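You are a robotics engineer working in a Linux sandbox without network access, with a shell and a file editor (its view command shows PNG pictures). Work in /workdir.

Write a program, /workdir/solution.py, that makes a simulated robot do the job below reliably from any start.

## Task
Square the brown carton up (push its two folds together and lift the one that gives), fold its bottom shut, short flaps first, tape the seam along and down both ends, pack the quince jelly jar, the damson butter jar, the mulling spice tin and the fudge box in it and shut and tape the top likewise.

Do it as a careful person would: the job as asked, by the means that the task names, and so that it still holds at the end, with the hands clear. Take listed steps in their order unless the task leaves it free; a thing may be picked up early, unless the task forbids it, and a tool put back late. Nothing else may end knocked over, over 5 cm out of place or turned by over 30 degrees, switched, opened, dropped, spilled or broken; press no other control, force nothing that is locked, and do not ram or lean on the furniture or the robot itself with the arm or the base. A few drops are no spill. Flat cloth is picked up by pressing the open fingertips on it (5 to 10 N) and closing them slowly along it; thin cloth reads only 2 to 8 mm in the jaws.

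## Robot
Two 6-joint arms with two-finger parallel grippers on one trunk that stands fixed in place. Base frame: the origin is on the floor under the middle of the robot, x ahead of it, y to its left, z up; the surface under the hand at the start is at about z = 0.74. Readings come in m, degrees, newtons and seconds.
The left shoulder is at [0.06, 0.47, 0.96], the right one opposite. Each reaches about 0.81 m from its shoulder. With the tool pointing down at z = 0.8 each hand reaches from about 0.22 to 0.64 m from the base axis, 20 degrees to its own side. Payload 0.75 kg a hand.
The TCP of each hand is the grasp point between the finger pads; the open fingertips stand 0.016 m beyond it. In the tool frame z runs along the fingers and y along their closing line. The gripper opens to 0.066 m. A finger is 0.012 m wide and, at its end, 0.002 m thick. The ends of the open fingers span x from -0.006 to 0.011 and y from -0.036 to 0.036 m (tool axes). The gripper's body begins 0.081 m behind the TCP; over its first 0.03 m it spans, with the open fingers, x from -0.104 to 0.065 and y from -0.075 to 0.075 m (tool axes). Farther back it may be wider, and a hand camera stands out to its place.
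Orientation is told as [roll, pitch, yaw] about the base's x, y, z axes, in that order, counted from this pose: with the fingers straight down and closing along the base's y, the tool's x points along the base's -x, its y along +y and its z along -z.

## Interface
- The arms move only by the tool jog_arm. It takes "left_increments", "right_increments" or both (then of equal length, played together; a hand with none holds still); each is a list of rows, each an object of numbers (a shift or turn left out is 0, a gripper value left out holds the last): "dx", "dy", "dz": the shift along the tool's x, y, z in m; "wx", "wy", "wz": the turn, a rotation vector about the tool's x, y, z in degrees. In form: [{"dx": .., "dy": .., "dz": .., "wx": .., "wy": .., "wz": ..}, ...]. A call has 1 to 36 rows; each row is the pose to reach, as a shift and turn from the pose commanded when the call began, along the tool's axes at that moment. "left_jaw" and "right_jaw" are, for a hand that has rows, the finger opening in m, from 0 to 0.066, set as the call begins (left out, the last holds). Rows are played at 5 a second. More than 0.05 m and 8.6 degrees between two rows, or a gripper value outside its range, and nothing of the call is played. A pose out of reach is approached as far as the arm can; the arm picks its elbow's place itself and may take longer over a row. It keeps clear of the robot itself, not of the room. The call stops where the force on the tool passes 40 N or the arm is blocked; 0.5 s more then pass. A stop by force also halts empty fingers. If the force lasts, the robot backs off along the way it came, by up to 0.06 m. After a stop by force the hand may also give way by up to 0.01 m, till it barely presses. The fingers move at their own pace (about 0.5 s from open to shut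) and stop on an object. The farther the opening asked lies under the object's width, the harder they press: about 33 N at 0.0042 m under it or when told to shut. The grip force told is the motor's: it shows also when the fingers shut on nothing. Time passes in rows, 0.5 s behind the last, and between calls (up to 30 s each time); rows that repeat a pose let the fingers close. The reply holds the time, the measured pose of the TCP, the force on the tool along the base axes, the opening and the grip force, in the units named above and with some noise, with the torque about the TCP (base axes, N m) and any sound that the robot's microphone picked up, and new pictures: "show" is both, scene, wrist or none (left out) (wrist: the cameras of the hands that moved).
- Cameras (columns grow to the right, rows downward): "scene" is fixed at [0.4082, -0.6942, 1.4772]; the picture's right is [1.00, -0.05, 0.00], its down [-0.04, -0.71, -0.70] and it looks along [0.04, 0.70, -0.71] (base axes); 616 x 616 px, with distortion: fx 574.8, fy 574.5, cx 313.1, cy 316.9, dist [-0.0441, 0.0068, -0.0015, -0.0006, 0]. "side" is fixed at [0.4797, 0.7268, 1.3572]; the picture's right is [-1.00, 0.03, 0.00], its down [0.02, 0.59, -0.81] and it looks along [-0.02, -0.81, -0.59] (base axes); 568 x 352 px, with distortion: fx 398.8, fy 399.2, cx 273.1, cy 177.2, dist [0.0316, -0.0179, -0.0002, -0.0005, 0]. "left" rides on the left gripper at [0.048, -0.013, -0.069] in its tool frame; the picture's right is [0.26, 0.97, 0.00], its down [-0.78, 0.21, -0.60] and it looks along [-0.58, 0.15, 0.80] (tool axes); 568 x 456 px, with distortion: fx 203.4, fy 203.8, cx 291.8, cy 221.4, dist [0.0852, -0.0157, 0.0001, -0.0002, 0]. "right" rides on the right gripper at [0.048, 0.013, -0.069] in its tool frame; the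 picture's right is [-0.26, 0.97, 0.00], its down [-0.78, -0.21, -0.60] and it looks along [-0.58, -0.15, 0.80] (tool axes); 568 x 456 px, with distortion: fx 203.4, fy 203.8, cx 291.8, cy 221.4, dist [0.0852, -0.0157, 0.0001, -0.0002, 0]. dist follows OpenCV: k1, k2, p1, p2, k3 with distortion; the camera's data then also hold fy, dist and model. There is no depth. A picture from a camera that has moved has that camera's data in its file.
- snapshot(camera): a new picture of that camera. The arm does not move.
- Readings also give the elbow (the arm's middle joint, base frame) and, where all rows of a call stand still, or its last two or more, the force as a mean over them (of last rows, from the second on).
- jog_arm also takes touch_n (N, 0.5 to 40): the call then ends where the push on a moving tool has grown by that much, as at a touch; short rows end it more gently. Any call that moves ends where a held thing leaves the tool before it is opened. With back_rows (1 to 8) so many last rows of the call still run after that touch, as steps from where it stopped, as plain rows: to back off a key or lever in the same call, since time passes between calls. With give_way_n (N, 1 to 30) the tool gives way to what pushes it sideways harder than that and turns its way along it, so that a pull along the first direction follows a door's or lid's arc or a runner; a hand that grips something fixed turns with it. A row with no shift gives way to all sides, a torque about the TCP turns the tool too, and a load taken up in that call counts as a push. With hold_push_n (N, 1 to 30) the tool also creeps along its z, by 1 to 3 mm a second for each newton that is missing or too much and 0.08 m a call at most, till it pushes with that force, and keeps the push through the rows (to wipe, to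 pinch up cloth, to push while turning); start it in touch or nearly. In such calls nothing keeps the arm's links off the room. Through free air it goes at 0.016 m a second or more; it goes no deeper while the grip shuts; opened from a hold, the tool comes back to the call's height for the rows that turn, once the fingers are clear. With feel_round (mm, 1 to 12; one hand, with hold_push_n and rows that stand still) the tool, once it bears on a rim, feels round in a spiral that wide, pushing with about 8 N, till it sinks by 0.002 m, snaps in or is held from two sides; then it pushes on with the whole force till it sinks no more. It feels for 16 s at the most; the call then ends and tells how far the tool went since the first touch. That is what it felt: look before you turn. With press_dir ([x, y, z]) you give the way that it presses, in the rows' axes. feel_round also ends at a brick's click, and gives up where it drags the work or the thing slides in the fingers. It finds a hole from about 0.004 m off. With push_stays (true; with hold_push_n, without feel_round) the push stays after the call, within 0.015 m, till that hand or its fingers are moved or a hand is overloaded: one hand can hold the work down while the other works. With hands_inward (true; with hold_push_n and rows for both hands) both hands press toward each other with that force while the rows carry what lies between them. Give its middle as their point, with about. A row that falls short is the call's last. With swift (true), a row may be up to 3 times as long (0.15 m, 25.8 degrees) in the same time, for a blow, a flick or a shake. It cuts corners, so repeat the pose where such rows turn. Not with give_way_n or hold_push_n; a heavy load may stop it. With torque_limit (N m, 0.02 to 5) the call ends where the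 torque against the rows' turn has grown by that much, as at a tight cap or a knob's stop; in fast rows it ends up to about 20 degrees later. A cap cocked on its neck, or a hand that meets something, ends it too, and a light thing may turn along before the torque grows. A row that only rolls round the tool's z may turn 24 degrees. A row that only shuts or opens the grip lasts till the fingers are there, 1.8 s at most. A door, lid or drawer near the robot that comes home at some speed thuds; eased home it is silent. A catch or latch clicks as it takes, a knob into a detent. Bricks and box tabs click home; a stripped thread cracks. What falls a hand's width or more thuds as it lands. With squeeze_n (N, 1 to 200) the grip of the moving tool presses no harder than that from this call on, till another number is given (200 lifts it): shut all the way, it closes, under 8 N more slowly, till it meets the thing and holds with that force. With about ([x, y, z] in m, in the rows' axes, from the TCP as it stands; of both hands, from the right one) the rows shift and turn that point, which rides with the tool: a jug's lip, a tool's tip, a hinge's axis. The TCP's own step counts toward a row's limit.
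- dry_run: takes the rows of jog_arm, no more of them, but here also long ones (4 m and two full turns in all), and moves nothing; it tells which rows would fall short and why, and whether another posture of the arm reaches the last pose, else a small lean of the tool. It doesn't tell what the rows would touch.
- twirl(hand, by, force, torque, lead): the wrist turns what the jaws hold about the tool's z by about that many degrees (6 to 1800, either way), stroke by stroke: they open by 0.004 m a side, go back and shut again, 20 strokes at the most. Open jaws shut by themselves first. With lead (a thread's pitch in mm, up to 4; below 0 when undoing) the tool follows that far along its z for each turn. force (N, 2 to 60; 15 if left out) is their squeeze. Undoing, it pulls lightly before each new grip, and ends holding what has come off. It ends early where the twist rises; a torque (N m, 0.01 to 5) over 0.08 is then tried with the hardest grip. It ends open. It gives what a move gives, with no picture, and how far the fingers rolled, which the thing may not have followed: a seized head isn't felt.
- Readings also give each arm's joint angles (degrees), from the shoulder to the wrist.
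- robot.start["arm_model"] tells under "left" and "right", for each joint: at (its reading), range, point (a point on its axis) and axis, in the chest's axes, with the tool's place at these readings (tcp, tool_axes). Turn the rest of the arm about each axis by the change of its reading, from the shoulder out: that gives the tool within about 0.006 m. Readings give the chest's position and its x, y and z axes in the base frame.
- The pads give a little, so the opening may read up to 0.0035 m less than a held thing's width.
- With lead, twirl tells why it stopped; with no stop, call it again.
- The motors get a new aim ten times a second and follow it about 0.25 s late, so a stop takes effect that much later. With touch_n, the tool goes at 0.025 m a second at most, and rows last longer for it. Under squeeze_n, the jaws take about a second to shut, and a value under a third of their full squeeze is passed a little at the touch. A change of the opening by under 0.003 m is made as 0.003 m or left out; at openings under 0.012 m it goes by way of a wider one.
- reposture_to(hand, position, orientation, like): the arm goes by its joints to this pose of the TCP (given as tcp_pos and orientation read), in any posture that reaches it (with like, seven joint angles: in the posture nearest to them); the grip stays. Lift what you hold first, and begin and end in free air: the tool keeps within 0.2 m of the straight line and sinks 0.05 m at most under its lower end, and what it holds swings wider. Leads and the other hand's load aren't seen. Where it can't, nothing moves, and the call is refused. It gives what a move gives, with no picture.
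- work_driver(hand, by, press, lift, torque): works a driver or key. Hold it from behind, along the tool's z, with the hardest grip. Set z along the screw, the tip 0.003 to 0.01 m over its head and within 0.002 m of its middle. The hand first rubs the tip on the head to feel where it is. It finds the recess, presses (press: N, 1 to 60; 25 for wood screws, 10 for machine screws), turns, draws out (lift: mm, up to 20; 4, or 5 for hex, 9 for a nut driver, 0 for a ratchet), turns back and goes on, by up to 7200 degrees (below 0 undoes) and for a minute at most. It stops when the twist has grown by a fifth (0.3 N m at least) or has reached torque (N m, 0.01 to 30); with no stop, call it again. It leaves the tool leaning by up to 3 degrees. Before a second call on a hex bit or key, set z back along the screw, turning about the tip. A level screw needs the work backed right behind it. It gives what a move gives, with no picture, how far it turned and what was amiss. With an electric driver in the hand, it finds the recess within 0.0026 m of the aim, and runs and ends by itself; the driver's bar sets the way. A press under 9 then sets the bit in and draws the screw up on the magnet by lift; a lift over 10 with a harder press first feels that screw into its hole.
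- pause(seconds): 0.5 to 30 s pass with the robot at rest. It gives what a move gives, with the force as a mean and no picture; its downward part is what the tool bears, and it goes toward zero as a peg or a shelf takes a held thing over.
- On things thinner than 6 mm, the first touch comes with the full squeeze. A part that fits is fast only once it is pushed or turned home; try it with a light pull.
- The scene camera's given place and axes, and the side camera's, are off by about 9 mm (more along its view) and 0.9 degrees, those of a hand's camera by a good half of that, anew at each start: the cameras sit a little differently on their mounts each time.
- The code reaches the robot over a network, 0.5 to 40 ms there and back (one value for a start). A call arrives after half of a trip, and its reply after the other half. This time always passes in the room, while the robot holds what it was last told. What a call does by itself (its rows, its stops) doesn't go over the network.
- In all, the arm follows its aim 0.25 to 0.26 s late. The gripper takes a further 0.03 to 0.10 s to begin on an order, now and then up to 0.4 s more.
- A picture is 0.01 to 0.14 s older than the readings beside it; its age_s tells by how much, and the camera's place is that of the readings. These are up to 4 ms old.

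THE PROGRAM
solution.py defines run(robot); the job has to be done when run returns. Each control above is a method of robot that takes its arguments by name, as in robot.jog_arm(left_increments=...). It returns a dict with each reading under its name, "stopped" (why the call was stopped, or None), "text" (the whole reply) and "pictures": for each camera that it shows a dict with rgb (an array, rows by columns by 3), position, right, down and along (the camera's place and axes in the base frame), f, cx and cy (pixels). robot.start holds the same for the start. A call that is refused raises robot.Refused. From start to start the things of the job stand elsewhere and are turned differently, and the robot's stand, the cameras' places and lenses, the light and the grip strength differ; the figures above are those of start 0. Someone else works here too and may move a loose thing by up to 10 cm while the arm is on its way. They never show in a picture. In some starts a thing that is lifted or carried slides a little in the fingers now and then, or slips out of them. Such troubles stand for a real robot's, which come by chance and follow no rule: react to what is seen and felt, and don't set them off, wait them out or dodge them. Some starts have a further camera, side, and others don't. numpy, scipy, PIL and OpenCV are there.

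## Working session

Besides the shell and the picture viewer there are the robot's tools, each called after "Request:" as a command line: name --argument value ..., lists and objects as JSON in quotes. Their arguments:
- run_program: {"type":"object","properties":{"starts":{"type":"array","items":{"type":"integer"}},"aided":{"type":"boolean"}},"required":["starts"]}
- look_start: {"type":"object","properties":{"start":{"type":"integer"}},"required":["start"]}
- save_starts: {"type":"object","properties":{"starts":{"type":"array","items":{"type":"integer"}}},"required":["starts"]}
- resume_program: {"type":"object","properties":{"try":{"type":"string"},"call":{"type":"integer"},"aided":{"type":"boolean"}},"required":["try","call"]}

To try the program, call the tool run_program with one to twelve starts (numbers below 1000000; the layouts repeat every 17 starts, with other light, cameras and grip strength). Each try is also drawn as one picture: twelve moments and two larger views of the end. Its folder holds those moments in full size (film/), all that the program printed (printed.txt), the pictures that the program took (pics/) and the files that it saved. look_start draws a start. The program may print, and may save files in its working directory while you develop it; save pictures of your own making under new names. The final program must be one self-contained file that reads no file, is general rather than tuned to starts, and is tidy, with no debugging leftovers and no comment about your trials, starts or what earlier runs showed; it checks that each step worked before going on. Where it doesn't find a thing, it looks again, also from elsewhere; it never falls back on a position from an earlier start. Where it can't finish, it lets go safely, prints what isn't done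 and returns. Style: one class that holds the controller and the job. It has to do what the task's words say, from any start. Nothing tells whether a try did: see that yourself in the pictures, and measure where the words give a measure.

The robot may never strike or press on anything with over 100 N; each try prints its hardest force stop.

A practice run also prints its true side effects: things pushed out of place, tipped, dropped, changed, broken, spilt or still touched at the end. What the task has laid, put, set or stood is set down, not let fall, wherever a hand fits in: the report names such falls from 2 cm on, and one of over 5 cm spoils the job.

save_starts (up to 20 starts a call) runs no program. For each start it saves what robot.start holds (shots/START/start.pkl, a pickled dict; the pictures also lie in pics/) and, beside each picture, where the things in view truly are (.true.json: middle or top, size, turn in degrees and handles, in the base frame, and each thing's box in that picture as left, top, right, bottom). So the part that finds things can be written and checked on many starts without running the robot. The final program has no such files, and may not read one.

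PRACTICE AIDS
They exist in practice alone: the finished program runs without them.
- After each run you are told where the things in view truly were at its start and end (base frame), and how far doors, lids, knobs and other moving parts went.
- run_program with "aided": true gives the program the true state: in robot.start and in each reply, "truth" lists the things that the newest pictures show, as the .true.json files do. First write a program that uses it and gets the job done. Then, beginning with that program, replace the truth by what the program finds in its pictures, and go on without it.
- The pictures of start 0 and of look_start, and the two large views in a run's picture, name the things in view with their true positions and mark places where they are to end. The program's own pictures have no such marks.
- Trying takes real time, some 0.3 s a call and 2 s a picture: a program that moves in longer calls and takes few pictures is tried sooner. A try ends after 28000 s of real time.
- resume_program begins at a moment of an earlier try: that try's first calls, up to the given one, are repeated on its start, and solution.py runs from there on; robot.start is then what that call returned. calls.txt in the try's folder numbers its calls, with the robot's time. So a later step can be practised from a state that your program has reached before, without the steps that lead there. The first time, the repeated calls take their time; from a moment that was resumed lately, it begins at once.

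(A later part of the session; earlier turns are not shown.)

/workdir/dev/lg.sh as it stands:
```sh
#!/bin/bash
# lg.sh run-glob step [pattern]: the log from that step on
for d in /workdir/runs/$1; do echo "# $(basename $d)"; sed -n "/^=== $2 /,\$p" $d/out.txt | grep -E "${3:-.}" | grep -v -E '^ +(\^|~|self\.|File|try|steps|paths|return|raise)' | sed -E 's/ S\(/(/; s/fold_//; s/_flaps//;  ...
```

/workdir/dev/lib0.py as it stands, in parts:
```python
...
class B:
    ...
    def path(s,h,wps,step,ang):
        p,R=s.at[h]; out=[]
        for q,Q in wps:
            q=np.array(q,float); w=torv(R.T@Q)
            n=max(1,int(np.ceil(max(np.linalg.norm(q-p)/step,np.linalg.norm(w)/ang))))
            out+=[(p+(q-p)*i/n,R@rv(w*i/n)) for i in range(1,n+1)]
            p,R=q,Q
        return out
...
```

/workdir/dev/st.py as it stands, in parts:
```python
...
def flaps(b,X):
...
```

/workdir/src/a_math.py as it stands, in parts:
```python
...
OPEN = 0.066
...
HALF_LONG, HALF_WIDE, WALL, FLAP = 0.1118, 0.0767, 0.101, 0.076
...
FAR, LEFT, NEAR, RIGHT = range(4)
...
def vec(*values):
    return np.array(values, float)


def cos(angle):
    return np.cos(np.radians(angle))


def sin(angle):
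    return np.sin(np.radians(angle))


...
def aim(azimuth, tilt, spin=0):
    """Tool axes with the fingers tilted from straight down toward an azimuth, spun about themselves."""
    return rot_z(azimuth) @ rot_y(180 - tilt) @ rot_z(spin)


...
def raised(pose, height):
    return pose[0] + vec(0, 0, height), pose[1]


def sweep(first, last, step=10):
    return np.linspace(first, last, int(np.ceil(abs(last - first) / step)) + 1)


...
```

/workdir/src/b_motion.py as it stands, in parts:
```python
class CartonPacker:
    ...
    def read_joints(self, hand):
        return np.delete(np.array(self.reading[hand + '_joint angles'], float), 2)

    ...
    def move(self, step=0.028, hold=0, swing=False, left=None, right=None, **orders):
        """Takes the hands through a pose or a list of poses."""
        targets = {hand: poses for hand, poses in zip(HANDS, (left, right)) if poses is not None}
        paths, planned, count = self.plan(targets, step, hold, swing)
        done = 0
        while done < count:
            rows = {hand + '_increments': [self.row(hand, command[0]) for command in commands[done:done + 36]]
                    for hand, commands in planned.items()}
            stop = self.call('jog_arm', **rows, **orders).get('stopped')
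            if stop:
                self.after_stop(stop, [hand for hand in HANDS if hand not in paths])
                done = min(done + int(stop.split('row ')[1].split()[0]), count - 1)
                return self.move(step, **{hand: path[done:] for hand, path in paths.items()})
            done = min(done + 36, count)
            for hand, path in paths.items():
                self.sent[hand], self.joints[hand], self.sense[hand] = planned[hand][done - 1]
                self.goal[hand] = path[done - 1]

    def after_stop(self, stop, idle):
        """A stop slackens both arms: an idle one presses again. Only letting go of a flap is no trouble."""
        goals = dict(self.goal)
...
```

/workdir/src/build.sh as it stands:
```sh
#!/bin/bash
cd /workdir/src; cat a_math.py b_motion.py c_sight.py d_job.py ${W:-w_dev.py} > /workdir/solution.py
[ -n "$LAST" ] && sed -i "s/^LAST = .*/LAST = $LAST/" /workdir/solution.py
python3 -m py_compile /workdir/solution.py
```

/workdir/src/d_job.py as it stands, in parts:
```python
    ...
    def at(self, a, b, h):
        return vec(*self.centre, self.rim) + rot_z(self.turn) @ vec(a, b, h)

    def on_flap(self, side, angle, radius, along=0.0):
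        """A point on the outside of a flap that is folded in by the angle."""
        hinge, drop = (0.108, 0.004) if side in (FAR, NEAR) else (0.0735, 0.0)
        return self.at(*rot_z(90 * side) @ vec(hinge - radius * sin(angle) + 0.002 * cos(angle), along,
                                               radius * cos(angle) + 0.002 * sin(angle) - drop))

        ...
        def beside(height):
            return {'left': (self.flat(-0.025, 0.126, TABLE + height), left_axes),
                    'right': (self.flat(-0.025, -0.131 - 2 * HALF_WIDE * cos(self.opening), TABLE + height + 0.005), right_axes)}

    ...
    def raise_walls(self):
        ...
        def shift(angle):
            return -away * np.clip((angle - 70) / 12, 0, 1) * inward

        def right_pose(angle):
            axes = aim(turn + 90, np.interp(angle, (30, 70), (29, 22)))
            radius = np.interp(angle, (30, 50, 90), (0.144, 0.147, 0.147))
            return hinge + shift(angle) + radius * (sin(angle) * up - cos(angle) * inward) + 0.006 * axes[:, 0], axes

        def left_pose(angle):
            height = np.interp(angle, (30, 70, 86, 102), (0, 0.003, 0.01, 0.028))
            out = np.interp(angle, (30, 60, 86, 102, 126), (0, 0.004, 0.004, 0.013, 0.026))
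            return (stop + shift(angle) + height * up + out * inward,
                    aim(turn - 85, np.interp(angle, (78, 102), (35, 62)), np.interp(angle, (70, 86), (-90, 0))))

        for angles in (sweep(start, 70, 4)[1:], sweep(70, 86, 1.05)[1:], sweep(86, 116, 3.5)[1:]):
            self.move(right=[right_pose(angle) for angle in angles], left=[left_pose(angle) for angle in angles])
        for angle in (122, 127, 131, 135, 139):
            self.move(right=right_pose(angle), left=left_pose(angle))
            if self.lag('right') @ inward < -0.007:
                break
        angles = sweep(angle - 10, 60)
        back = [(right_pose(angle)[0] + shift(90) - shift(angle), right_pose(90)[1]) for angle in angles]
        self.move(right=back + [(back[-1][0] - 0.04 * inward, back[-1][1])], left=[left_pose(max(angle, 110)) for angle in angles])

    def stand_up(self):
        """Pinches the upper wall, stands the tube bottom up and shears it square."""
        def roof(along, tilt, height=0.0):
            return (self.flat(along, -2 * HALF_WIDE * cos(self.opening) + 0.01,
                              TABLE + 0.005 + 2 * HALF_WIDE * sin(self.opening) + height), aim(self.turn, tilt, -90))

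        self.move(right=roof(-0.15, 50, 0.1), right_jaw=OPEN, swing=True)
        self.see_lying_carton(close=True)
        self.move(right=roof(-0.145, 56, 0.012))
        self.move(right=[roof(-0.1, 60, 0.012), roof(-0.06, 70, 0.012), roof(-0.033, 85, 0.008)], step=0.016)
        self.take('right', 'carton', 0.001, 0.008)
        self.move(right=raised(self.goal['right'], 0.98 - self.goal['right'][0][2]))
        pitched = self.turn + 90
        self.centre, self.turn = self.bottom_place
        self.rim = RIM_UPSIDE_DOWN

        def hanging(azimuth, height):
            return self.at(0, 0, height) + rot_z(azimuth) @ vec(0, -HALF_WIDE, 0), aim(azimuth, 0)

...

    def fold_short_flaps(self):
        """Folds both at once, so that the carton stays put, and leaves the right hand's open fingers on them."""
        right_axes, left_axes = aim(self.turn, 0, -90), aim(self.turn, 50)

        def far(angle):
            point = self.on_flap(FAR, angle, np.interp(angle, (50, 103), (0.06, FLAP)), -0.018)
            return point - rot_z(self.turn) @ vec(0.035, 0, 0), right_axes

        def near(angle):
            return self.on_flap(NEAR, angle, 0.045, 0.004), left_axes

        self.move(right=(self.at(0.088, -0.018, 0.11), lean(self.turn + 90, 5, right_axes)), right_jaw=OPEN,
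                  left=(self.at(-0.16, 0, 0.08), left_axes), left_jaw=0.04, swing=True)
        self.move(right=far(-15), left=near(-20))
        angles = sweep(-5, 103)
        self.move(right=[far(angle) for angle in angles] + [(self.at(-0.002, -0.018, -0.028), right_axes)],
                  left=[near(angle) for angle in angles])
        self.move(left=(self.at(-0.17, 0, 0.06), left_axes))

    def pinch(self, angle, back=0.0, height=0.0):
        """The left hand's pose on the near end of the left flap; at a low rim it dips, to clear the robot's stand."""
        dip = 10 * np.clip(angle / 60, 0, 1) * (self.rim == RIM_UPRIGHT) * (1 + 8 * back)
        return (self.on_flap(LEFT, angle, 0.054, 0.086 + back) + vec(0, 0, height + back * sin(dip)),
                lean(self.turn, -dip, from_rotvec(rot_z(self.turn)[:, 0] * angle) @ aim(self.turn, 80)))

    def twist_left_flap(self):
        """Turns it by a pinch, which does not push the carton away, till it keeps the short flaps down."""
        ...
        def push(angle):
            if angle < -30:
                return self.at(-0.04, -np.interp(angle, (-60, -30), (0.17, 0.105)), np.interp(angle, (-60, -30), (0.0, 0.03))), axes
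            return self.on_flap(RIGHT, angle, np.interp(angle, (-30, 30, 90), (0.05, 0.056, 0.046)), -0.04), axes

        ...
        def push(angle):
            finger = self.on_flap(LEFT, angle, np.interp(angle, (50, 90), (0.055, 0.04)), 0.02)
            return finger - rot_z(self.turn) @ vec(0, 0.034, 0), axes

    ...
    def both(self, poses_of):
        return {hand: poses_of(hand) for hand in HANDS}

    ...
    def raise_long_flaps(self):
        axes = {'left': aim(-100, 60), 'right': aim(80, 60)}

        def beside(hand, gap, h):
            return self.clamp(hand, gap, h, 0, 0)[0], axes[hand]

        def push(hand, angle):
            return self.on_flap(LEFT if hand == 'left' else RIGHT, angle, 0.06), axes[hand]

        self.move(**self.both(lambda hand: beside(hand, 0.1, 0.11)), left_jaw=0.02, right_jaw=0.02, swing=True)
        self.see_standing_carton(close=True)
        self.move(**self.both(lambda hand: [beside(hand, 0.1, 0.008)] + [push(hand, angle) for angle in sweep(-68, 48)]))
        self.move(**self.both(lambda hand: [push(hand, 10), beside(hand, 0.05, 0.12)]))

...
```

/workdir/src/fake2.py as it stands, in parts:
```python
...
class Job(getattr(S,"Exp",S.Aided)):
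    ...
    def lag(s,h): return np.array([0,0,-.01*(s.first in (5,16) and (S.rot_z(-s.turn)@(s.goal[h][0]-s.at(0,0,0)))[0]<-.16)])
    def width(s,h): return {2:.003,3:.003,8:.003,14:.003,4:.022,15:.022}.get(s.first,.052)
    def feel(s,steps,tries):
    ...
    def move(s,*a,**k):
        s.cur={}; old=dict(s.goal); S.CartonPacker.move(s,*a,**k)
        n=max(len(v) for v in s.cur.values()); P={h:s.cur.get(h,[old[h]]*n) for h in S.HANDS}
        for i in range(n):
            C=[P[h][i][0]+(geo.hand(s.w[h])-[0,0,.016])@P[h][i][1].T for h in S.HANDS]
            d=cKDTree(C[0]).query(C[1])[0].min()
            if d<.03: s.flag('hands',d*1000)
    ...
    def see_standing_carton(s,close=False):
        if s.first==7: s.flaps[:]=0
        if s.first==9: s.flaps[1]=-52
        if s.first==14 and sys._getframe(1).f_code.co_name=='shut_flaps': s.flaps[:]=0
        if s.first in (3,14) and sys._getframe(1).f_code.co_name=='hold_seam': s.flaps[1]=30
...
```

```bash
cd /workdir; for s in 4 10 0; do W=170 dev/lg.sh "057_start$s" 1 "raise_walls|===" | head -24; done
```

```text
# 057_start4
=== 1 square the carton up call=12 W=22
[44] raise_walls:452 C(404,-58,742) y-87 t0 th70 |l e=[3 4 -4] F=[11 -7 -10] w=0 |r e=[1 -3 4] F=[-13 -10 0] w=0
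[45] raise_walls:452 C(401,-82,747) y-86 t3 th90 |l e=[2 1 -1] F=[3 -3 3] w=0 |r e=[0 -4 0] F=[-11 -9 2] w=0
[46] raise_walls:452 C(412,-42,804) y-82 t26 th70 |l e=[9 15 -12] F=[5 10 -6] w=0 |r e=[13 -19 2] F=[-10 -26 8] w=0
[47] raise_walls:454 C(415,-34,800) y-81 t26 th72 |l e=[10 19 -15] F=[6 16 -10] w=0 |r e=[18 -26 5] F=[-9 -34 12] w=0
[48] raise_walls:459 C(398,-75,742) y-86 t0 th34 |l e=[0 1 -3] F=[-6 5 1] w=0 |r e=[0 2 -1] F=[15 5 -5] w=0
[70] raise_walls:452 C(401,-78,742) y-82 t0 th69 |l e=[-1 0 -3] F=[9 -10 -11] w=0 |r e=[0 -3 -1] F=[-3 -4 -7] w=0
[71] raise_walls:452 C(402,-80,747) y-80 t3 th89 |l e=[2 1 0] F=[4 -4 0] w=0 |r e=[1 -2 1] F=[-13 -8 0] w=0
[72] raise_walls:452 C(411,-43,804) y-81 t26 th72 |l e=[7 13 -9] F=[4 10 -7] w=0 |r e=[12 -16 2] F=[-9 -25 8] w=0
[73] raise_walls:454 C(414,-37,799) y-81 t25 th74 |l e=[10 16 -12] F=[3 16 -7] w=0 |r e=[16 -24 3] F=[-8 -34 10] w=0
[74] raise_walls:459 C(401,-73,742) y-83 t0 th36 |l e=[2 0 -2] F=[-5 6 4] w=0 |r e=[0 2 -3] F=[14 4 -5] w=0
[97] raise_walls:452 C(406,-78,742) y-81 t0 th71 |l e=[0 0 -1] F=[10 -9 -8] w=0 |r e=[1 -2 -2] F=[-1 -3 -6] w=0
[98] raise_walls:452 C(407,-84,744) y-80 t1 th86 |l e=[0 1 0] F=[4 -6 -2] w=0 |r e=[0 -4 -1] F=[-11 -9 0] w=0
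[99] raise_walls:452 C(398,-49,803) y-82 t34 th59 |l e=[4 6 -3] F=[5 2 -5] w=0 |r e=[12 -13 6] F=[-8 -22 9] w=0
[100] raise_walls:454 C(400,-43,800) y-80 t32 th62 |l e=[5 10 -7] F=[3 10 -8] w=0 |r e=[19 -22 7] F=[-7 -32 14] w=0
[101] raise_walls:459 C(392,-59,742) y-84 t0 th37 |l e=[1 -2 2] F=[-6 8 6] w=0 |r e=[0 1 -2] F=[14 4 -4] w=0
[123] raise_walls:452 C(397,-65,742) y-82 t0 th70 |l e=[1 1 -1] F=[7 -8 -9] w=0 |r e=[0 -3 1] F=[-5 -3 -7] w=0
[124] raise_walls:452 C(398,-85,748) y-81 t3 th88 |l e=[2 1 0] F=[2 -2 4] w=0 |r e=[1 -3 0] F=[-12 -9 -1] w=0
[125] raise_walls:452 C(404,-45,806) y-76 t27 th72 |l e=[5 12 -10] F=[3 7 -8] w=0 |r e=[12 -16 2] F=[-9 -23 7] w=0
[126] raise_walls:454 C(407,-37,802) y-74 t27 th74 |l e=[5 16 -14] F=[5 11 -11] w=0 |r e=[18 -22 4] F=[-8 -31 11] w=0
[127] raise_walls:459 C(397,-75,742) y-80 t0 th38 |l e=[1 1 -2] F=[-6 5 5] w=0 |r e=[1 2 -2] F=[14 4 -4] w=0
[149] raise_walls:452 C(403,-78,742) y-78 t0 th69 |l e=[-1 0 -4] F=[7 -9 -11] w=0 |r e=[0 -3 -1] F=[-1 -2 -9] w=0
[150] raise_walls:452 C(403,-90,748) y-77 t3 th88 |l e=[1 0 0] F=[0 -3 3] w=0 |r e=[0 -4 0] F=[-12 -8 0] w=0
# 057_start10
=== 1 square the carton up call=12 W=24
[49] raise_walls:452 C(407,-199,746) y-86 t1 th73 |l e=[2 3 -4] F=[10 -12 -9] w=0 |r e=[-1 -3 1] F=[1 -3 -6] w=0
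[50] raise_walls:452 C(381,-230,750) y-87 t7 th87 |l e=[7 6 -4] F=[10 -8 -7] w=0 |r e=[3 -8 2] F=[-2 -8 0] w=0
[51] raise_walls:452 C(343,-221,760) y-82 t9 th118 |l e=[8 7 -6] F=[9 -4 -10] w=0 |r e=[6 -11 0] F=[-8 -16 3] w=0
[52] raise_walls:454 C(345,-222,763) y-83 t11 th124 |l e=[14 9 -1] F=[7 6 -8] w=0 |r e=[13 -15 4] F=[-6 -20 10] w=0
[53] raise_walls:459 C(327,-228,761) y-85 t10 th55 |l e=[1 1 0] F=[-6 11 6] w=0 |r e=[-4 1 0] F=[-12 2 -1] w=0
=== 2 stand it bottom up call=59 W=185
=== FAILED recent call last):
# 057_start0
=== 1 square the carton up call=12 W=22
[48] raise_walls:452 C(440,-137,742) y-92 t0 th72 |l e=[8 9 -4] F=[16 -8 -8] w=0 |r e=[4 -3 3] F=[-3 -5 -2] w=0
[49] raise_walls:452 C(431,-142,745) y-90 t2 th90 |l e=[2 4 -5] F=[13 -11 -11] w=0 |r e=[3 -3 4] F=[-10 -7 6] w=0
[50] raise_walls:452 C(427,-145,743) y-92 t1 th119 |l e=[2 2 -2] F=[11 -10 -10] w=0 |r e=[2 -2 3] F=[-10 -8 2] w=0
[51] raise_walls:454 C(426,-143,743) y-92 t1 th124 |l e=[1 2 -5] F=[11 -9 -11] w=0 |r e=[1 -2 4] F=[-8 -8 2] w=0
[52] raise_walls:454 C(428,-144,743) y-91 t1 th130 |l e=[2 2 -5] F=[11 -8 -11] w=0 |r e=[2 -3 3] F=[-10 -9 2] w=0
[53] raise_walls:454 C(429,-144,743) y-91 t1 th133 |l e=[5 4 -5] F=[10 -6 -10] w=0 |r e=[3 -5 4] F=[-9 -12 4] w=0
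[54] raise_walls:454 C(433,-143,744) y-91 t1 th135 |l e=[8 7 -5] F=[10 -1 -12] w=0 |r e=[7 -7 9] F=[-12 -16 12] w=0
[55] raise_walls:454 C(439,-138,744) y-91 t1 th135 |l e=[13 12 -6] F=[9 6 -12] w=0 |r e=[12 -9 16] F=[-12 -23 19] w=0
[56] raise_walls:459 C(428,-147,742) y-92 t0 th65 |l e=[1 -1 -1] F=[-10 10 6] w=0 |r e=[-1 0 -1] F=[12 3 -4] w=0
=== 2 stand it bottom up call=62 W=186
=== 3 fold the bottom shut call=87 W=308
=== 4 fetch the tape gun call=125 W=458
=== 5 lay the tape call=147 W=582
=== 6 put the gun back call=171 W=752
=== 7 turn it over call=178 W=819
=== 8 spread the top flaps call=212 W=992
=== 9 pack the fudge box call=224 W=1051
=== 10 pack the tin call=253 W=1185
=== 11 pack the quince jar call=275 W=1248
=== 12 pack the damson jar call=297 W=1317
=== 13 slide the carton call=319 W=1401
=== 14 fold the top shut call=334 W=1486
```

```bash
cd /workdir; cat dev/geo.py | head -50; cat dev/cam.py; cat dev/mont.py; ls runs/057_start0; ls runs/057_start0/pics | wc -l; du -sh runs; df -h /workdir | tail -1
```

```text
from lib0 import *
def boxpts(x,y,d,n=(4,5,3)):
    P=np.array(np.meshgrid(np.linspace(*x,n[0]),np.linspace(*y,n[1]),np.linspace(*d,n[2]))).reshape(3,-1).T
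    return np.c_[P[:,:2],.016-P[:,2]]
def hand(w):
    P=[]
    for d in np.linspace(0,.092,16):
        for x in (max(-.03,-.006-d*.3),min(.04,.008+d*.38)):
            for y in (w/2,min(w/2+.003+d*.466,w/2+.042)): P+=[(x,y,.016-d),(x,-y,.016-d)]
    return np.r_[P,boxpts((-.03,.04),(-.075,.075),(.094,.12),(6,9,3)),boxpts((.04,.065),(-.025,.025),(.095,.115),(3,3,2)),boxpts((-.115,-.07),(-.03,.03),(.112,.155),(4,4,4)),boxpts((-.07,.035),(-.03,.03),(.13,.2),(5,3,4))]
def clear(P,long=(0,0),short=(0,0)):
    "P in carton frame (a,b,height over inside floor): signed distance to the solid round the funnel"
    out=np.full(P.shape[:-1],1.)
    for k,half,top,angs in ((0,.1045,.093,short),(1,.070,.097,long)):
        for s,ang in zip((1,-1),angs):
            u=s*P[...,k]-half; h=P[...,2]-top; o=np.abs(P[...,1-k])-(.072,.107)[k]
            t=np.array([sn(ang),cs(ang)]); e=.075*t
            dw=np.hypot(u,np.maximum(h,0)); c=np.clip(u*t[0]+h*t[1],0,.075); df=np.hypot(u-c*t[0],h-c*t[1])
            under=(u>0)&(u*t[1]-h*t[0]>0)&(h<e[1])
            d=np.minimum(dw,df); d=np.where(o>0,np.hypot(d,o),np.where(under,-np.minimum(d,e[1]-h),d))
            out=np.minimum(out,d)
    return out.min(-1)
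def best(c,A,a,b,zt,long,short,azs=range(0,360,15),off=(0,),w=.06,hnd='left'):
    G=hand(w); res=[]
    for az in azs:
        for t in range(0,55,5):
            for sp in (0,180):
                for o in off:
                    R=aim(az,t,sp); p=V(a-o*cs(az),b-o*sn(az),zt)-.016*R[:,2]
                    pw=V(*c,.748)+Rz(A)@p; Rw=Rz(A)@R
                    q=max((ik(hnd,pw,Rw,flip=f) for f in (0,1)),key=margin)
                    if margin(q)<5 or q[2]<24: continue
                    res.append((round(1000*clear(p+G@R.T,long,short)),az,t,sp,o))
    return max(res) if res else None
if __name__=='__main__':
  for c in ((.33,-.02),(.33,-.06),(.35,-.10),(.35,-.14)):
    for A in (0,-30,-60):
      for long,short in (((55,55),(0,0)),((55,55),(55,55))):
        print(c,f'd={np.hypot(c[0]-.06,c[1]-.47):.2f}',A,short[0],end=' ')
        for n,a,b,zt in (('jarR',0,-.04,.06),('jarL',0,.04,.06),('tinN',-.075,0,.04),('tinF',.075,0,.04)): print(n,best(c,A,a,b,zt,long,short),end=' ')
        for n,a in (('fN',-.062),('fF',.062)): print(n,best(c,A,a,0,.026,long,short,(0,180),(-.02,0,.02)),end=' ')
        print()
import numpy as np, json, cv2
from PIL import Image, ImageDraw
class Cam:
    def __init__(s,d,rgb=None):
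        s.p=np.array(d['position'],float); M=np.array([d['right'],d['down'],d['along']],float)
        u,_,vt=np.linalg.svd(M); s.M=u@vt
        s.K=np.array([[d['f'],0,d['cx']],[0,d.get('fy',d['f']),d['cy']],[0,0,1.]]); s.D=np.array(d.get('dist',[0]*5),float)
        s.rgb=d.get('rgb') if rgb is None else rgb
    @staticmethod
    def load(f): return Cam(json.load(open(f[:-4]+'.json')),np.array(Image.open(f).convert('RGB')))
    def px(s,P):
        P=np.asarray(P,float); q=(P-s.p)@s.M.T; z=np.where(q[...,2]>1e-3,q[...,2],np.nan); x=q[...,0]/z; y=q[...,1]/z
        r=x*x+y*y; r=np.where(r<4.5,r,np.nan); k1,k2,p1,p2,k3=s.D; g=1+k1*r+k2*r*r+k3*r**3
        return np.stack([s.K[0,0]*(x*g+2*p1*x*y+p2*(r+2*x*x))+s.K[0,2],s.K[1,1]*(y*g+p1*(r+2*y*y)+2*p2*x*y)+s.K[1,2]],-1)
    def ray(s,uv):
        n=cv2.undistortPointsIter(np.asarray(uv,float).reshape(-1,1,2),s.K,s.D,None,None,(3,30,1e-7)).reshape(-1,2)
        return np.c_[n,np.ones(len(n))]@s.M
    def on(s,uv,z):
        d=s.ray(uv); return s.p+d*((z-s.p[2])/d[:,2])[:,None]
    def plan(s,o,a,b,na,nb,res):
        "picture of the plane o+i*a+j*b; columns along a, rows along b"
        I,J=np.meshgrid(np.arange(na),np.arange(nb)); P=np.asarray(o)+I[...,None]*res*np.asarray(a)+J[...,None]*res*np.asarray(b)
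        m=np.nan_to_num(s.px(P),nan=-9).astype(np.float32); return cv2.remap(s.rgb,m[...,0],m[...,1],cv2.INTER_CUBIC)
import sys,glob,os
from PIL import Image, ImageDraw
def mont(fs,out='/tmp/m.png',n=None,w=None):
    n=n or (1 if len(fs)==1 else 2 if len(fs)<=4 else 3 if len(fs)<=9 else 4)
    w=w or min(1500//n,900)
    ims=[Image.open(f).convert('RGB') for f in fs]
    ims=[im.resize((w,int(im.height*w/im.width)),Image.LANCZOS) for im in ims]
    rows=[ims[i:i+n] for i in range(0,len(ims),n)]
    M=Image.new('RGB',(w*n,sum(max(i.height for i in r) for r in rows))); y=0;k=0
    for r in rows:
        for j,im in enumerate(r):
            d=ImageDraw.Draw(im); d.rectangle((0,0,150,12),fill=0); d.text((2,0),os.path.basename(fs[k]),fill=(255,255,0)); k+=1
            M.paste(im,(j*w,y))
        y+=max(i.height for i in r)
    M.save(out)
if __name__=='__main__':
    a=sys.argv[1:]; n=w=None
    if a and a[0].startswith('n='): n=int(a.pop(0)[2:])
    if a and a[0].startswith('w='): w=int(a.pop(0)[2:])
    if not a or not a[0].endswith('.png'):
        d=sorted(glob.glob('/workdir/runs/*'),key=os.path.getmtime)[-1]
        fs=[f for f in sorted(glob.glob(d+'/pics/*.png')) if not os.path.basename(f).startswith('000')]
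        if a: fs=[f for f in fs if any(x in os.path.basename(f) for x in a)]
    else: fs=a
    print(len(fs)); fs and mont(fs,n=n,w=w)
calls.txt
film
film.png
log.pkl
looks.pkl
out.txt
pics
printed.txt
solution.py
states.pkl
328
1.8G	runs
/dev/vda        252G  3.3G   78G   5% /
```

```bash
cd /workdir; for s in 0 1 2 5 6 7 11 12 14 15; do W=150 dev/lg.sh "057_start$s" 3 "^#|see|short" | head -7 | grep -v "^\[.*:53[0-9]xx"; done
```

```text
# 057_start0
 see(396,-110,866) A-21 t90 sk-4 F0 L0 N1 R0 
[92] short:518(396,-110,866) A-21 t90 sk-4 F0 L0 N1 R0 |l e=[-1 0 -2] F=[-2 16 -3] w=40 |r e=[1 -2 3] F=[-17 -12 -9] w=66
[93] short:520(396,-110,866) A-21 t90 sk-4 F0 L0 N1 R0 |l e=[-2 2 -1] F=[-3 17 0] w=40 |r e=[3 0 2] F=[2 1 5] w=66
[94] short:522(397,-113,866) A-22 t90 sk1 F101 L0 N101 R-4 |l e=[1 -2 8] F=[1 -6 8] w=40 |r e=[3 0 6] F=[3 2 11] w=65
[95] short:524(397,-113,866) A-22 t90 sk1 F101 L0 N104 R-4 |l e=[-1 0 -1] F=[2 -18 0] w=40
 see(397,-113,866) A-22 t90 sk2 F101 L0 N104 R-4 
# 057_start1
 see(381,-110,866) A-21 t90 sk2 F0 L1 N0 R0 
[105] short:518(381,-110,866) A-21 t90 sk2 F0 L1 N0 R0 |l e=[-1 0 -4] F=[0 -19 1] w=40 |r e=[0 0 1] F=[-18 -13 -9] w=66
[106] short:520(381,-110,866) A-21 t90 sk2 F0 L1 N0 R0 |l e=[-2 1 0] F=[-2 17 0] w=40 |r e=[0 0 2] F=[4 2 6] w=66
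[107] short:522(384,-114,866) A-20 t90 sk3 F98 L-2 N105 R-2 |l e=[0 -1 5] F=[-1 -1 5] w=40 |r e=[5 -1 5] F=[4 2 9] w=65
[108] short:524(384,-114,866) A-20 t90 sk3 F94 L-2 N110 R-2 |l e=[0 -1 -4] F=[2 -19 -1] w=40
 see(384,-114,866) A-20 t90 sk3 F94 L-2 N110 R-2 
# 057_start2
 see(390,-112,866) A-21 t90 sk4 F0 L1 N0 R0 
[91] short:518(390,-112,866) A-21 t90 sk4 F0 L1 N0 R0 |l e=[-2 1 -3] F=[0 -15 -2] w=40 |r e=[0 1 2] F=[-18 -12 -9] w=66
[92] short:520(390,-112,866) A-21 t90 sk4 F0 L1 N0 R0 |l e=[1 2 1] F=[-2 16 0] w=40 |r e=[1 0 2] F=[2 1 5] w=66
[93] short:522(396,-120,866) A-22 t90 sk2 F97 L-2 N105 R-3 |l e=[2 -1 10] F=[1 -5 9] w=40 |r e=[4 -2 7] F=[3 2 9] w=65
[94] short:524(396,-120,866) A-22 t90 sk2 F96 L-2 N108 R-3 |l e=[-2 -2 -4] F=[2 -18 -2] w=40
 see(396,-120,866) A-22 t90 sk2 F96 L-2 N109 R-3 
# 057_start5
 see(349,-98,866) A-24 t90 sk4 F0 L1 N0 R0 
[97] short:518(349,-98,866) A-24 t90 sk4 F0 L1 N0 R0 |l e=[0 1 -3] F=[-1 -18 1] w=40 |r e=[-1 0 0] F=[-15 -13 -9] w=66
[98] short:520(349,-98,866) A-24 t90 sk4 F0 L1 N0 R0 |l e=[1 1 0] F=[-2 15 0] w=40 |r e=[1 0 3] F=[3 2 6] w=66
[99] short:522(340,-150,867) A0 t90 sk31 F47 L-30 N2 R-1 |l e=[0 0 0] F=[0 6 -2] w=40 |r e=[0 0 0] F=[-5 -9 -3] w=66 STOP stopped in row 12 (right han
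# 057_start6
 see(387,-112,866) A-18 t90 sk0 F0 L1 N1 R0 
[88] short:518(387,-112,866) A-18 t90 sk0 F0 L1 N1 R0 |l e=[0 1 -1] F=[0 17 -3] w=40 |r e=[0 0 0] F=[-18 -13 -9] w=66
[89] short:520(387,-112,866) A-18 t90 sk0 F0 L1 N1 R0 |l e=[-1 2 0] F=[-3 18 -1] w=40 |r e=[1 -1 2] F=[4 3 6] w=66
[90] short:522(391,-118,866) A-18 t90 sk2 F101 L1 N102 R-3 |l e=[2 -1 8] F=[0 -6 8] w=40 |r e=[5 -2 5] F=[5 1 7] w=66
[91] short:524(390,-118,866) A-18 t90 sk1 F100 L1 N106 R-3 |l e=[0 0 -4] F=[2 -18 -1] w=40
 see(390,-118,866) A-18 t90 sk1 F100 L1 N107 R-3 
# 057_start7
 see(421,-118,866) A-21 t90 sk-4 F0 L0 N1 R0 
[86] short:518(421,-118,866) A-21 t90 sk-4 F0 L0 N1 R0 |l e=[0 0 -2] F=[-2 16 -2] w=40 |r e=[0 1 0] F=[-22 -14 -10] w=66
[87] short:520(421,-118,866) A-21 t90 sk-4 F0 L0 N1 R0 |l e=[0 -1 -2] F=[-4 15 0] w=40 |r e=[0 0 3] F=[6 2 6] w=66
[88] short:522(420,-120,866) A-22 t90 sk1 F105 L0 N93 R-3 |l e=[0 -3 10] F=[0 -6 9] w=40 |r e=[7 -4 7] F=[7 2 8] w=66
[89] short:524(420,-120,866) A-21 t90 sk2 F107 L0 N99 R-2 |l e=[0 0 -1] F=[3 -16 -1] w=40
 see(420,-120,866) A-21 t90 sk2 F107 L0 N99 R-2 
# 057_start11
 see(386,-114,866) A-18 t90 sk-1 F0 L-5 N0 R0 
[89] short:518(386,-114,866) A-18 t90 sk-1 F0 L-5 N0 R0 |l e=[0 1 -1] F=[0 16 -2] w=40 |r e=[-1 0 0] F=[-18 -14 -10] w=66
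[90] short:520(386,-114,866) A-18 t90 sk-1 F0 L-5 N0 R0 |l e=[0 1 0] F=[-2 18 0] w=40 |r e=[1 0 1] F=[4 3 7] w=66
[91] short:522(366,-132,866) A14 t90 sk70 F10 L-20 N2 R-1 |l e=[-4 -5 16] F=[-4 -3 14] w=40 |r e=[8 -3 14] F=[8 1 22] w=66
[92] short:524(366,-130,866) A14 t90 sk69 F10 L-18 N1 R-1 |l e=[0 -1 -4] F=[0 -19 -2] w=40
 see(366,-130,866) A14 t90 sk69 F10 L-18 N1 R-1 
# 057_start12
 see(374,-114,866) A-22 t90 sk-1 F0 L-3 N0 R0 
[115] short:518(374,-114,866) A-22 t90 sk-1 F0 L-3 N0 R0 |l e=[0 -2 -1] F=[-2 14 -1] w=40 |r e=[1 1 1] F=[-15 -10 -9] w=66
[116] short:520(374,-114,866) A-22 t90 sk-1 F0 L-3 N0 R0 |l e=[-1 -2 -1] F=[-1 15 0] w=40 |r e=[0 1 2] F=[3 2 5] w=66
[117] short:522(375,-116,866) A-23 t90 sk2 F103 L-3 N97 R-4 |l e=[2 -2 8] F=[0 0 8] w=40 |r e=[3 1 7] F=[4 2 9] w=66
[118] short:524(376,-118,866) A-23 t90 sk3 F101 L-3 N101 R-3 |l e=[2 -1 -2] F=[0 -16 -3] w=40
 see(376,-118,866) A-23 t90 sk3 F101 L-3 N102 R-3 
# 057_start14
 see(408,-107,866) A-16 t90 sk-3 F0 L-1 N0 R0 
[97] short:518(408,-107,866) A-16 t90 sk-3 F0 L-1 N0 R0 |l e=[-1 1 1] F=[-1 17 -2] w=40 |r e=[1 -1 0] F=[-21 -16 -10] w=66
[98] short:520(408,-107,866) A-16 t90 sk-3 F0 L-1 N0 R0 |l e=[-2 2 2] F=[-3 18 -1] w=40 |r e=[1 0 1] F=[4 2 7] w=66
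[99] short:522(454,-130,867) A-10 t90 sk6 F22 L-1 N-6 R0 |l e=[-1 0 2] F=[-1 -4 5] w=40 |r e=[3 2 12] F=[4 2 17] w=65
[100] short:524(454,-130,868) A-10 t90 sk6 F22 L-1 N-4 R0 |l e=[-1 1 -1] F=[1 -20 -1] w=40
 see(453,-130,868) A-10 t90 sk7 F22 L-1 N-4 R0 
# 057_start15
 see(374,-110,866) A-15 t90 sk14 F0 L1 N1 R0 
[87] short:518(374,-110,866) A-15 t90 sk14 F0 L1 N1 R0 |l e=[-2 0 0] F=[0 18 -2] w=40 |r e=[0 0 1] F=[-18 -13 -9] w=66
[88] short:520(374,-110,866) A-15 t90 sk14 F0 L1 N1 R0 |l e=[-1 0 1] F=[-1 13 2] w=40 |r e=[0 0 2] F=[3 2 7] w=66
[89] short:522(362,-116,866) A55 t90 sk54 F1 L-4 N1 R0 |l e=[-4 -5 14] F=[-2 -4 11] w=40 |r e=[6 0 15] F=[7 4 24] w=65
[90] short:524(362,-115,866) A55 t90 sk54 F1 L-4 N1 R0 |l e=[0 0 -5] F=[0 -19 -2] w=40
 see(362,-115,866) A55 t90 sk54 F1 L-4 N1 R0 
```

```bash
cd /workdir/src; python3 - <<'EOF'
import re
s=open('d_job.py').read()
a=s.index("        def right_pose(angle):\n            axes = aim(turn + 90")
b=s.index("    def stand_up(self):")
s=s[:a]+'''        def right_pose(angle):
            """The fingers lean over the rising fold and cover it like a roof, so that it cannot ride up."""
            axes = aim(turn + 90, np.interp(angle, (30, 50, 78, 105, 125), (29, 22, -14, -14, 8)))
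            radius, depth = np.interp(angle, (30, 50, 72, 88), (0.144, 0.147, 0.147, 0.15)), np.interp(angle, (72, 88), (0, 0.01))
            corner = hinge + shift(angle) + radius * (sin(angle) * up - cos(angle) * inward)
            return corner + axes @ vec(0.006 + 0.3 * depth, 0, depth), axes

        def left_pose(angle):
            height = np.interp(angle, (30, 60, 75, 90, 105, 135), (0, 0.003, 0.02, 0.045, 0.05, 0.045))
            out = np.interp(angle, (30, 60), (0, 0.005)) - height * cos(angle) / sin(angle)
            return (stop + shift(angle) + height * up + out * inward,
                    aim(turn - 85, np.interp(angle, (75, 97, 115), (35, 60, 68)), np.interp(angle, (70, 86), (-90, 0))))

        for angles in (sweep(start, 70, 4)[1:], sweep(70, 86, 1.05)[1:], sweep(86, 116, 3.5)[1:]):
            self.move(right=[right_pose(angle) for angle in angles], left=[left_pose(angle) for angle in angles])
        for angle in (122, 127, 131, 135, 139):
            self.move(right=right_pose(angle), left=left_pose(angle))
            if self.lag('right') @ inward < -0.007:
                break
        angles = sweep(angle - 10, 60)
        back = [(right_pose(angle)[0] + shift(90) - shift(angle), right_pose(125)[1]) for angle in angles]
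        self.move(right=back + [(back[-1][0] - 0.04 * inward, back[-1][1])], left=[left_pose(max(angle, 110)) for angle in angles])

'''+s[b:]
s=s.replace('''        self.move(right=roof(-0.145, 56, 0.012))
        self.move(right=[roof(-0.1, 60, 0.012), roof(-0.06, 70, 0.012), roof(-0.033, 85, 0.008)], step=0.016)
''','''        self.move(right=[roof(-0.145, 56, 0.012), roof(-0.1, 60, 0.012)], step=0.02)
        self.centre[0] = max(self.centre[0], 0.375)
        self.move(right=[roof(-0.06, 70, 0.012), roof(-0.033, 85, 0.008)], step=0.016)
''')
a=s.index("    def fold_short_flaps(self):")
b=s.index("    def pinch(self")
s=s[:a]+'''    def fold_short_flaps(self):
        """Folds the far flap, which braces the tube, then the near one, and leaves the right hand's open fingers on both."""
        upright, left_axes = aim(self.turn, 0, -90), aim(self.turn, 50)

        def far(angle):
            """The sloping back of a finger bears on the flap's edge, which hardly pushes the carton."""
            axes = aim(self.turn, np.interp(angle, (65, 104), (40, 0)), -90)
            depth = np.interp(angle, (0, 55, 65), (0.035, 0.022, 0))
            edge = self.on_flap(FAR, angle, np.interp(angle, (55, 65), (FLAP, 0.052)))
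            return edge + axes @ vec(0, -0.036 - 0.466 * depth, depth), axes

        def near(angle):
            return self.on_flap(NEAR, angle, np.interp(angle, (60, 100), (0.054, 0.045))), left_axes

        start = min(self.flaps[FAR], 40) - 12
        self.move(right=raised(far(start), 0.04), right_jaw=OPEN, left=(self.at(-0.19, 0.03, 0.06), left_axes), left_jaw=0.04,
                  swing=True)
        self.see_standing_carton(close=True)
        self.move(right=[far(angle) for angle in sweep(start, 104, 7)] + [(self.at(0.0785, 0, -0.021), upright)],
                  left=(self.at(-0.135, 0, -0.01), left_axes), step=0.02)
        self.move(left=[near(angle) for angle in sweep(min(self.flaps[NEAR], 40) - 20, 103)], step=0.02)
        self.move(right=[(self.at(*place), upright) for place in ((0.084, 0, 0.012), (0.03, -0.015, 0.012), (0.005, -0.028, -0.015),
                                                                 (0, -0.03, -0.025))], step=0.016)
        self.move(left=(self.at(-0.17, 0, 0.06), left_axes))

'''+s[b:]
s=s.replace("self.on_flap(LEFT, angle, 0.054, 0.086 + back)","self.on_flap(LEFT, angle, 0.054, 0.08 + back)")
s=s.replace("for angle in sweep(-68, 48)]","for angle in sweep(-68, 28)]").replace("[push(hand, 10), beside(hand, 0.05, 0.12)]","[push(hand, -15), beside(hand, 0.06, 0.12)]")
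open('d_job.py','w').write(s)
s=open('b_motion.py').read()
s=s.replace('''                self.goal[hand] = path[done - 1]
''','''                self.goal[hand] = path[done - 1]
                if np.abs(self.read_joints(hand) - self.joints[hand]).max() > 45:
                    self.joints[hand] = self.read_joints(hand)
''')
open('b_motion.py','w').write(s)
s=open('fake2.py').read()
s=s.replace("    def width(s,h)","    def read_joints(s,h): return s.joints[h] if hasattr(s,'joints') else super().read_joints(h)\n    def width(s,h)")
open('fake2.py','w').write(s)
EOF
bash build.sh; python3 fake2.py 2>&1 | cut -c1-220
```

```text
0 ok 507; 1 ok 482; 2 ok 530; 3 ok 507; 4 ok 495; 5 ok 498; 6 ok 465; 7 ok 475; 8 ok 509; 9 ok 523; 10 ok 520; 11 ok 464; 12 ok 522; 13 ok 523; 14 ok 498; 15 ok 466; 16 ok 524; 
1 push_folds 404 right gun : 4:5 5:1 11:2 12:15
1 push_folds 405 right gun : 6 layouts, worst (4, 0)
1 push_folds 409 right gun : 1:11 4:0 5:0 11:0 12:8
1 push_folds 410 right gun : 1:13 4:3 5:0 11:0 12:8
1 push_folds 412 right gun : 4:8 5:5 11:0 12:8
1 push_folds 418 right gun : 1:11 4:0 5:0 11:0 12:8
1 square_up 385 right gun : 5:13 11:13
2 stand_up 473 right platform : 17 layouts, worst (3, 16)
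2 stand_up 475 right platform : 9 layouts, worst (3, 17)
2 take 285 right platform : 9 layouts, worst (3, 20)
3 fold_right_flap 564 right fast joint : 17 layouts, worst (1, -24)
3 fold_short_flaps 533 hands : 17 layouts, worst (0, 15)
3 fold_short_flaps 535 hands : 17 layouts, worst (0, 29)
3 hold_seam 584 hands : 17 layouts, worst (0, 28)
3 hold_seam 587 right fast joint : 17 layouts, worst (1, -17)
3 twist_left_flap 551 left platform : 13 layouts, worst (1, 20)
4 fetch_gun 640 right limit q6 : 6 layouts, worst (0, 3)
4 take 285 right limit q6 : 0:5 2:5 6:5 8:5 15:5
4 take_gun 617 right limit q6 : 0:5 2:5 6:5 8:5 15:5
4 take_gun 620 right limit q6 : 0:5 2:5 6:5 8:5 15:5
4 take_gun 621 right limit q6 : 0:5 2:5 6:5 8:5 15:5
4 take_gun 623 right limit q6 : 6 layouts, worst (0, 3)
4 take_gun 624 right limit q6 : 6 layouts, worst (0, 3)
4 take_gun 626 right limit q6 : 6 layouts, worst (0, 3)
5 lay_tape 669 left fast joint : 13 layouts, worst (1, -16)
6 put_gun_back 630 right limit q6 : 6 layouts, worst (0, 3)
6 put_gun_back 632 right limit q6 : 6 layouts, worst (0, 3)
6 put_gun_back 635 right limit q6 : 0:5 2:5 6:5 8:5 15:5
6 release 292 right limit q6 : 0:5 2:5 6:5 8:5 15:5
7 roll_over 731 right gun : 4:8 11:13
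7 turn_over 705 right limit q6 : 0:5 2:5 6:5 8:5 15:5
9 pick 785 left platform : 6:9
9 take 285 left platform : 6:9
10 pick 785 left leaflet : 15:6
10 pick 785 left quince jar : 7 layouts, worst (11, 8)
10 pick 787 left leaflet : 15:14
10 take 285 left leaflet : 15:6
10 take 285 left quince jar : 7 layouts, worst (11, 8)
14 fold_right_flap 564 right fast joint : 17 layouts, worst (1, -26)
14 fold_short_flaps 530 left platform : 17 layouts, worst (0, 13)
14 fold_short_flaps 533 hands : 17 layouts, worst (0, 15)
14 fold_short_flaps 535 hands : 17 layouts, worst (0, 29)
14 hold_seam 579 left platform : 17 layouts, worst (1, 10)
14 hold_seam 580 left platform : 17 layouts, worst (1, 7)
14 hold_seam 587 right fast joint : 17 layouts, worst (1, -16)
14 twist_left_flap 551 left platform : 17 layouts, worst (1, 10)
15 fetch_gun 640 right limit q6 : 6 layouts, worst (0, 3)
15 take 285 right limit q6 : 0:5 2:5 6:5 8:5 15:5
15 take_gun 617 right limit q6 : 0:5 2:5 6:5 8:5 15:5
15 take_gun 620 right limit q6 : 0:5 2:5 6:5 8:5 15:5
15 take_gun 621 right limit q6 : 0:5 2:5 6:5 8:5 15:5
15 take_gun 623 right limit q6 : 6 layouts, worst (0, 3)
15 take_gun 624 right limit q6 : 6 layouts, worst (0, 3)
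15 take_gun 626 right limit q6 : 6 layouts, worst (0, 3)
16 lay_tape 664 right platform : 17 layouts, worst (0, 7)
16 lay_tape 669 left fast joint : 17 layouts, worst (0, -19)
17 put_gun_back 630 right limit q6 : 6 layouts, worst (0, 3)
17 put_gun_back 632 right limit q6 : 6 layouts, worst (0, 3)
17 put_gun_back 635 right limit q6 : 0:5 2:5 6:5 8:5 15:5
17 release 292 right limit q6 : 0:5 2:5 6:5 8:5 15:5
18 finish 863 right limit q6 : 0:5 2:5 6:5 8:5 15:5
```

```bash
cd /workdir; sed -n '533p' solution.py
```

```text
        self.move(right=[(self.at(*place), upright) for place in ((0.084, 0, 0.012), (0.03, -0.015, 0.012), (0.005, -0.028, -0.015),
```

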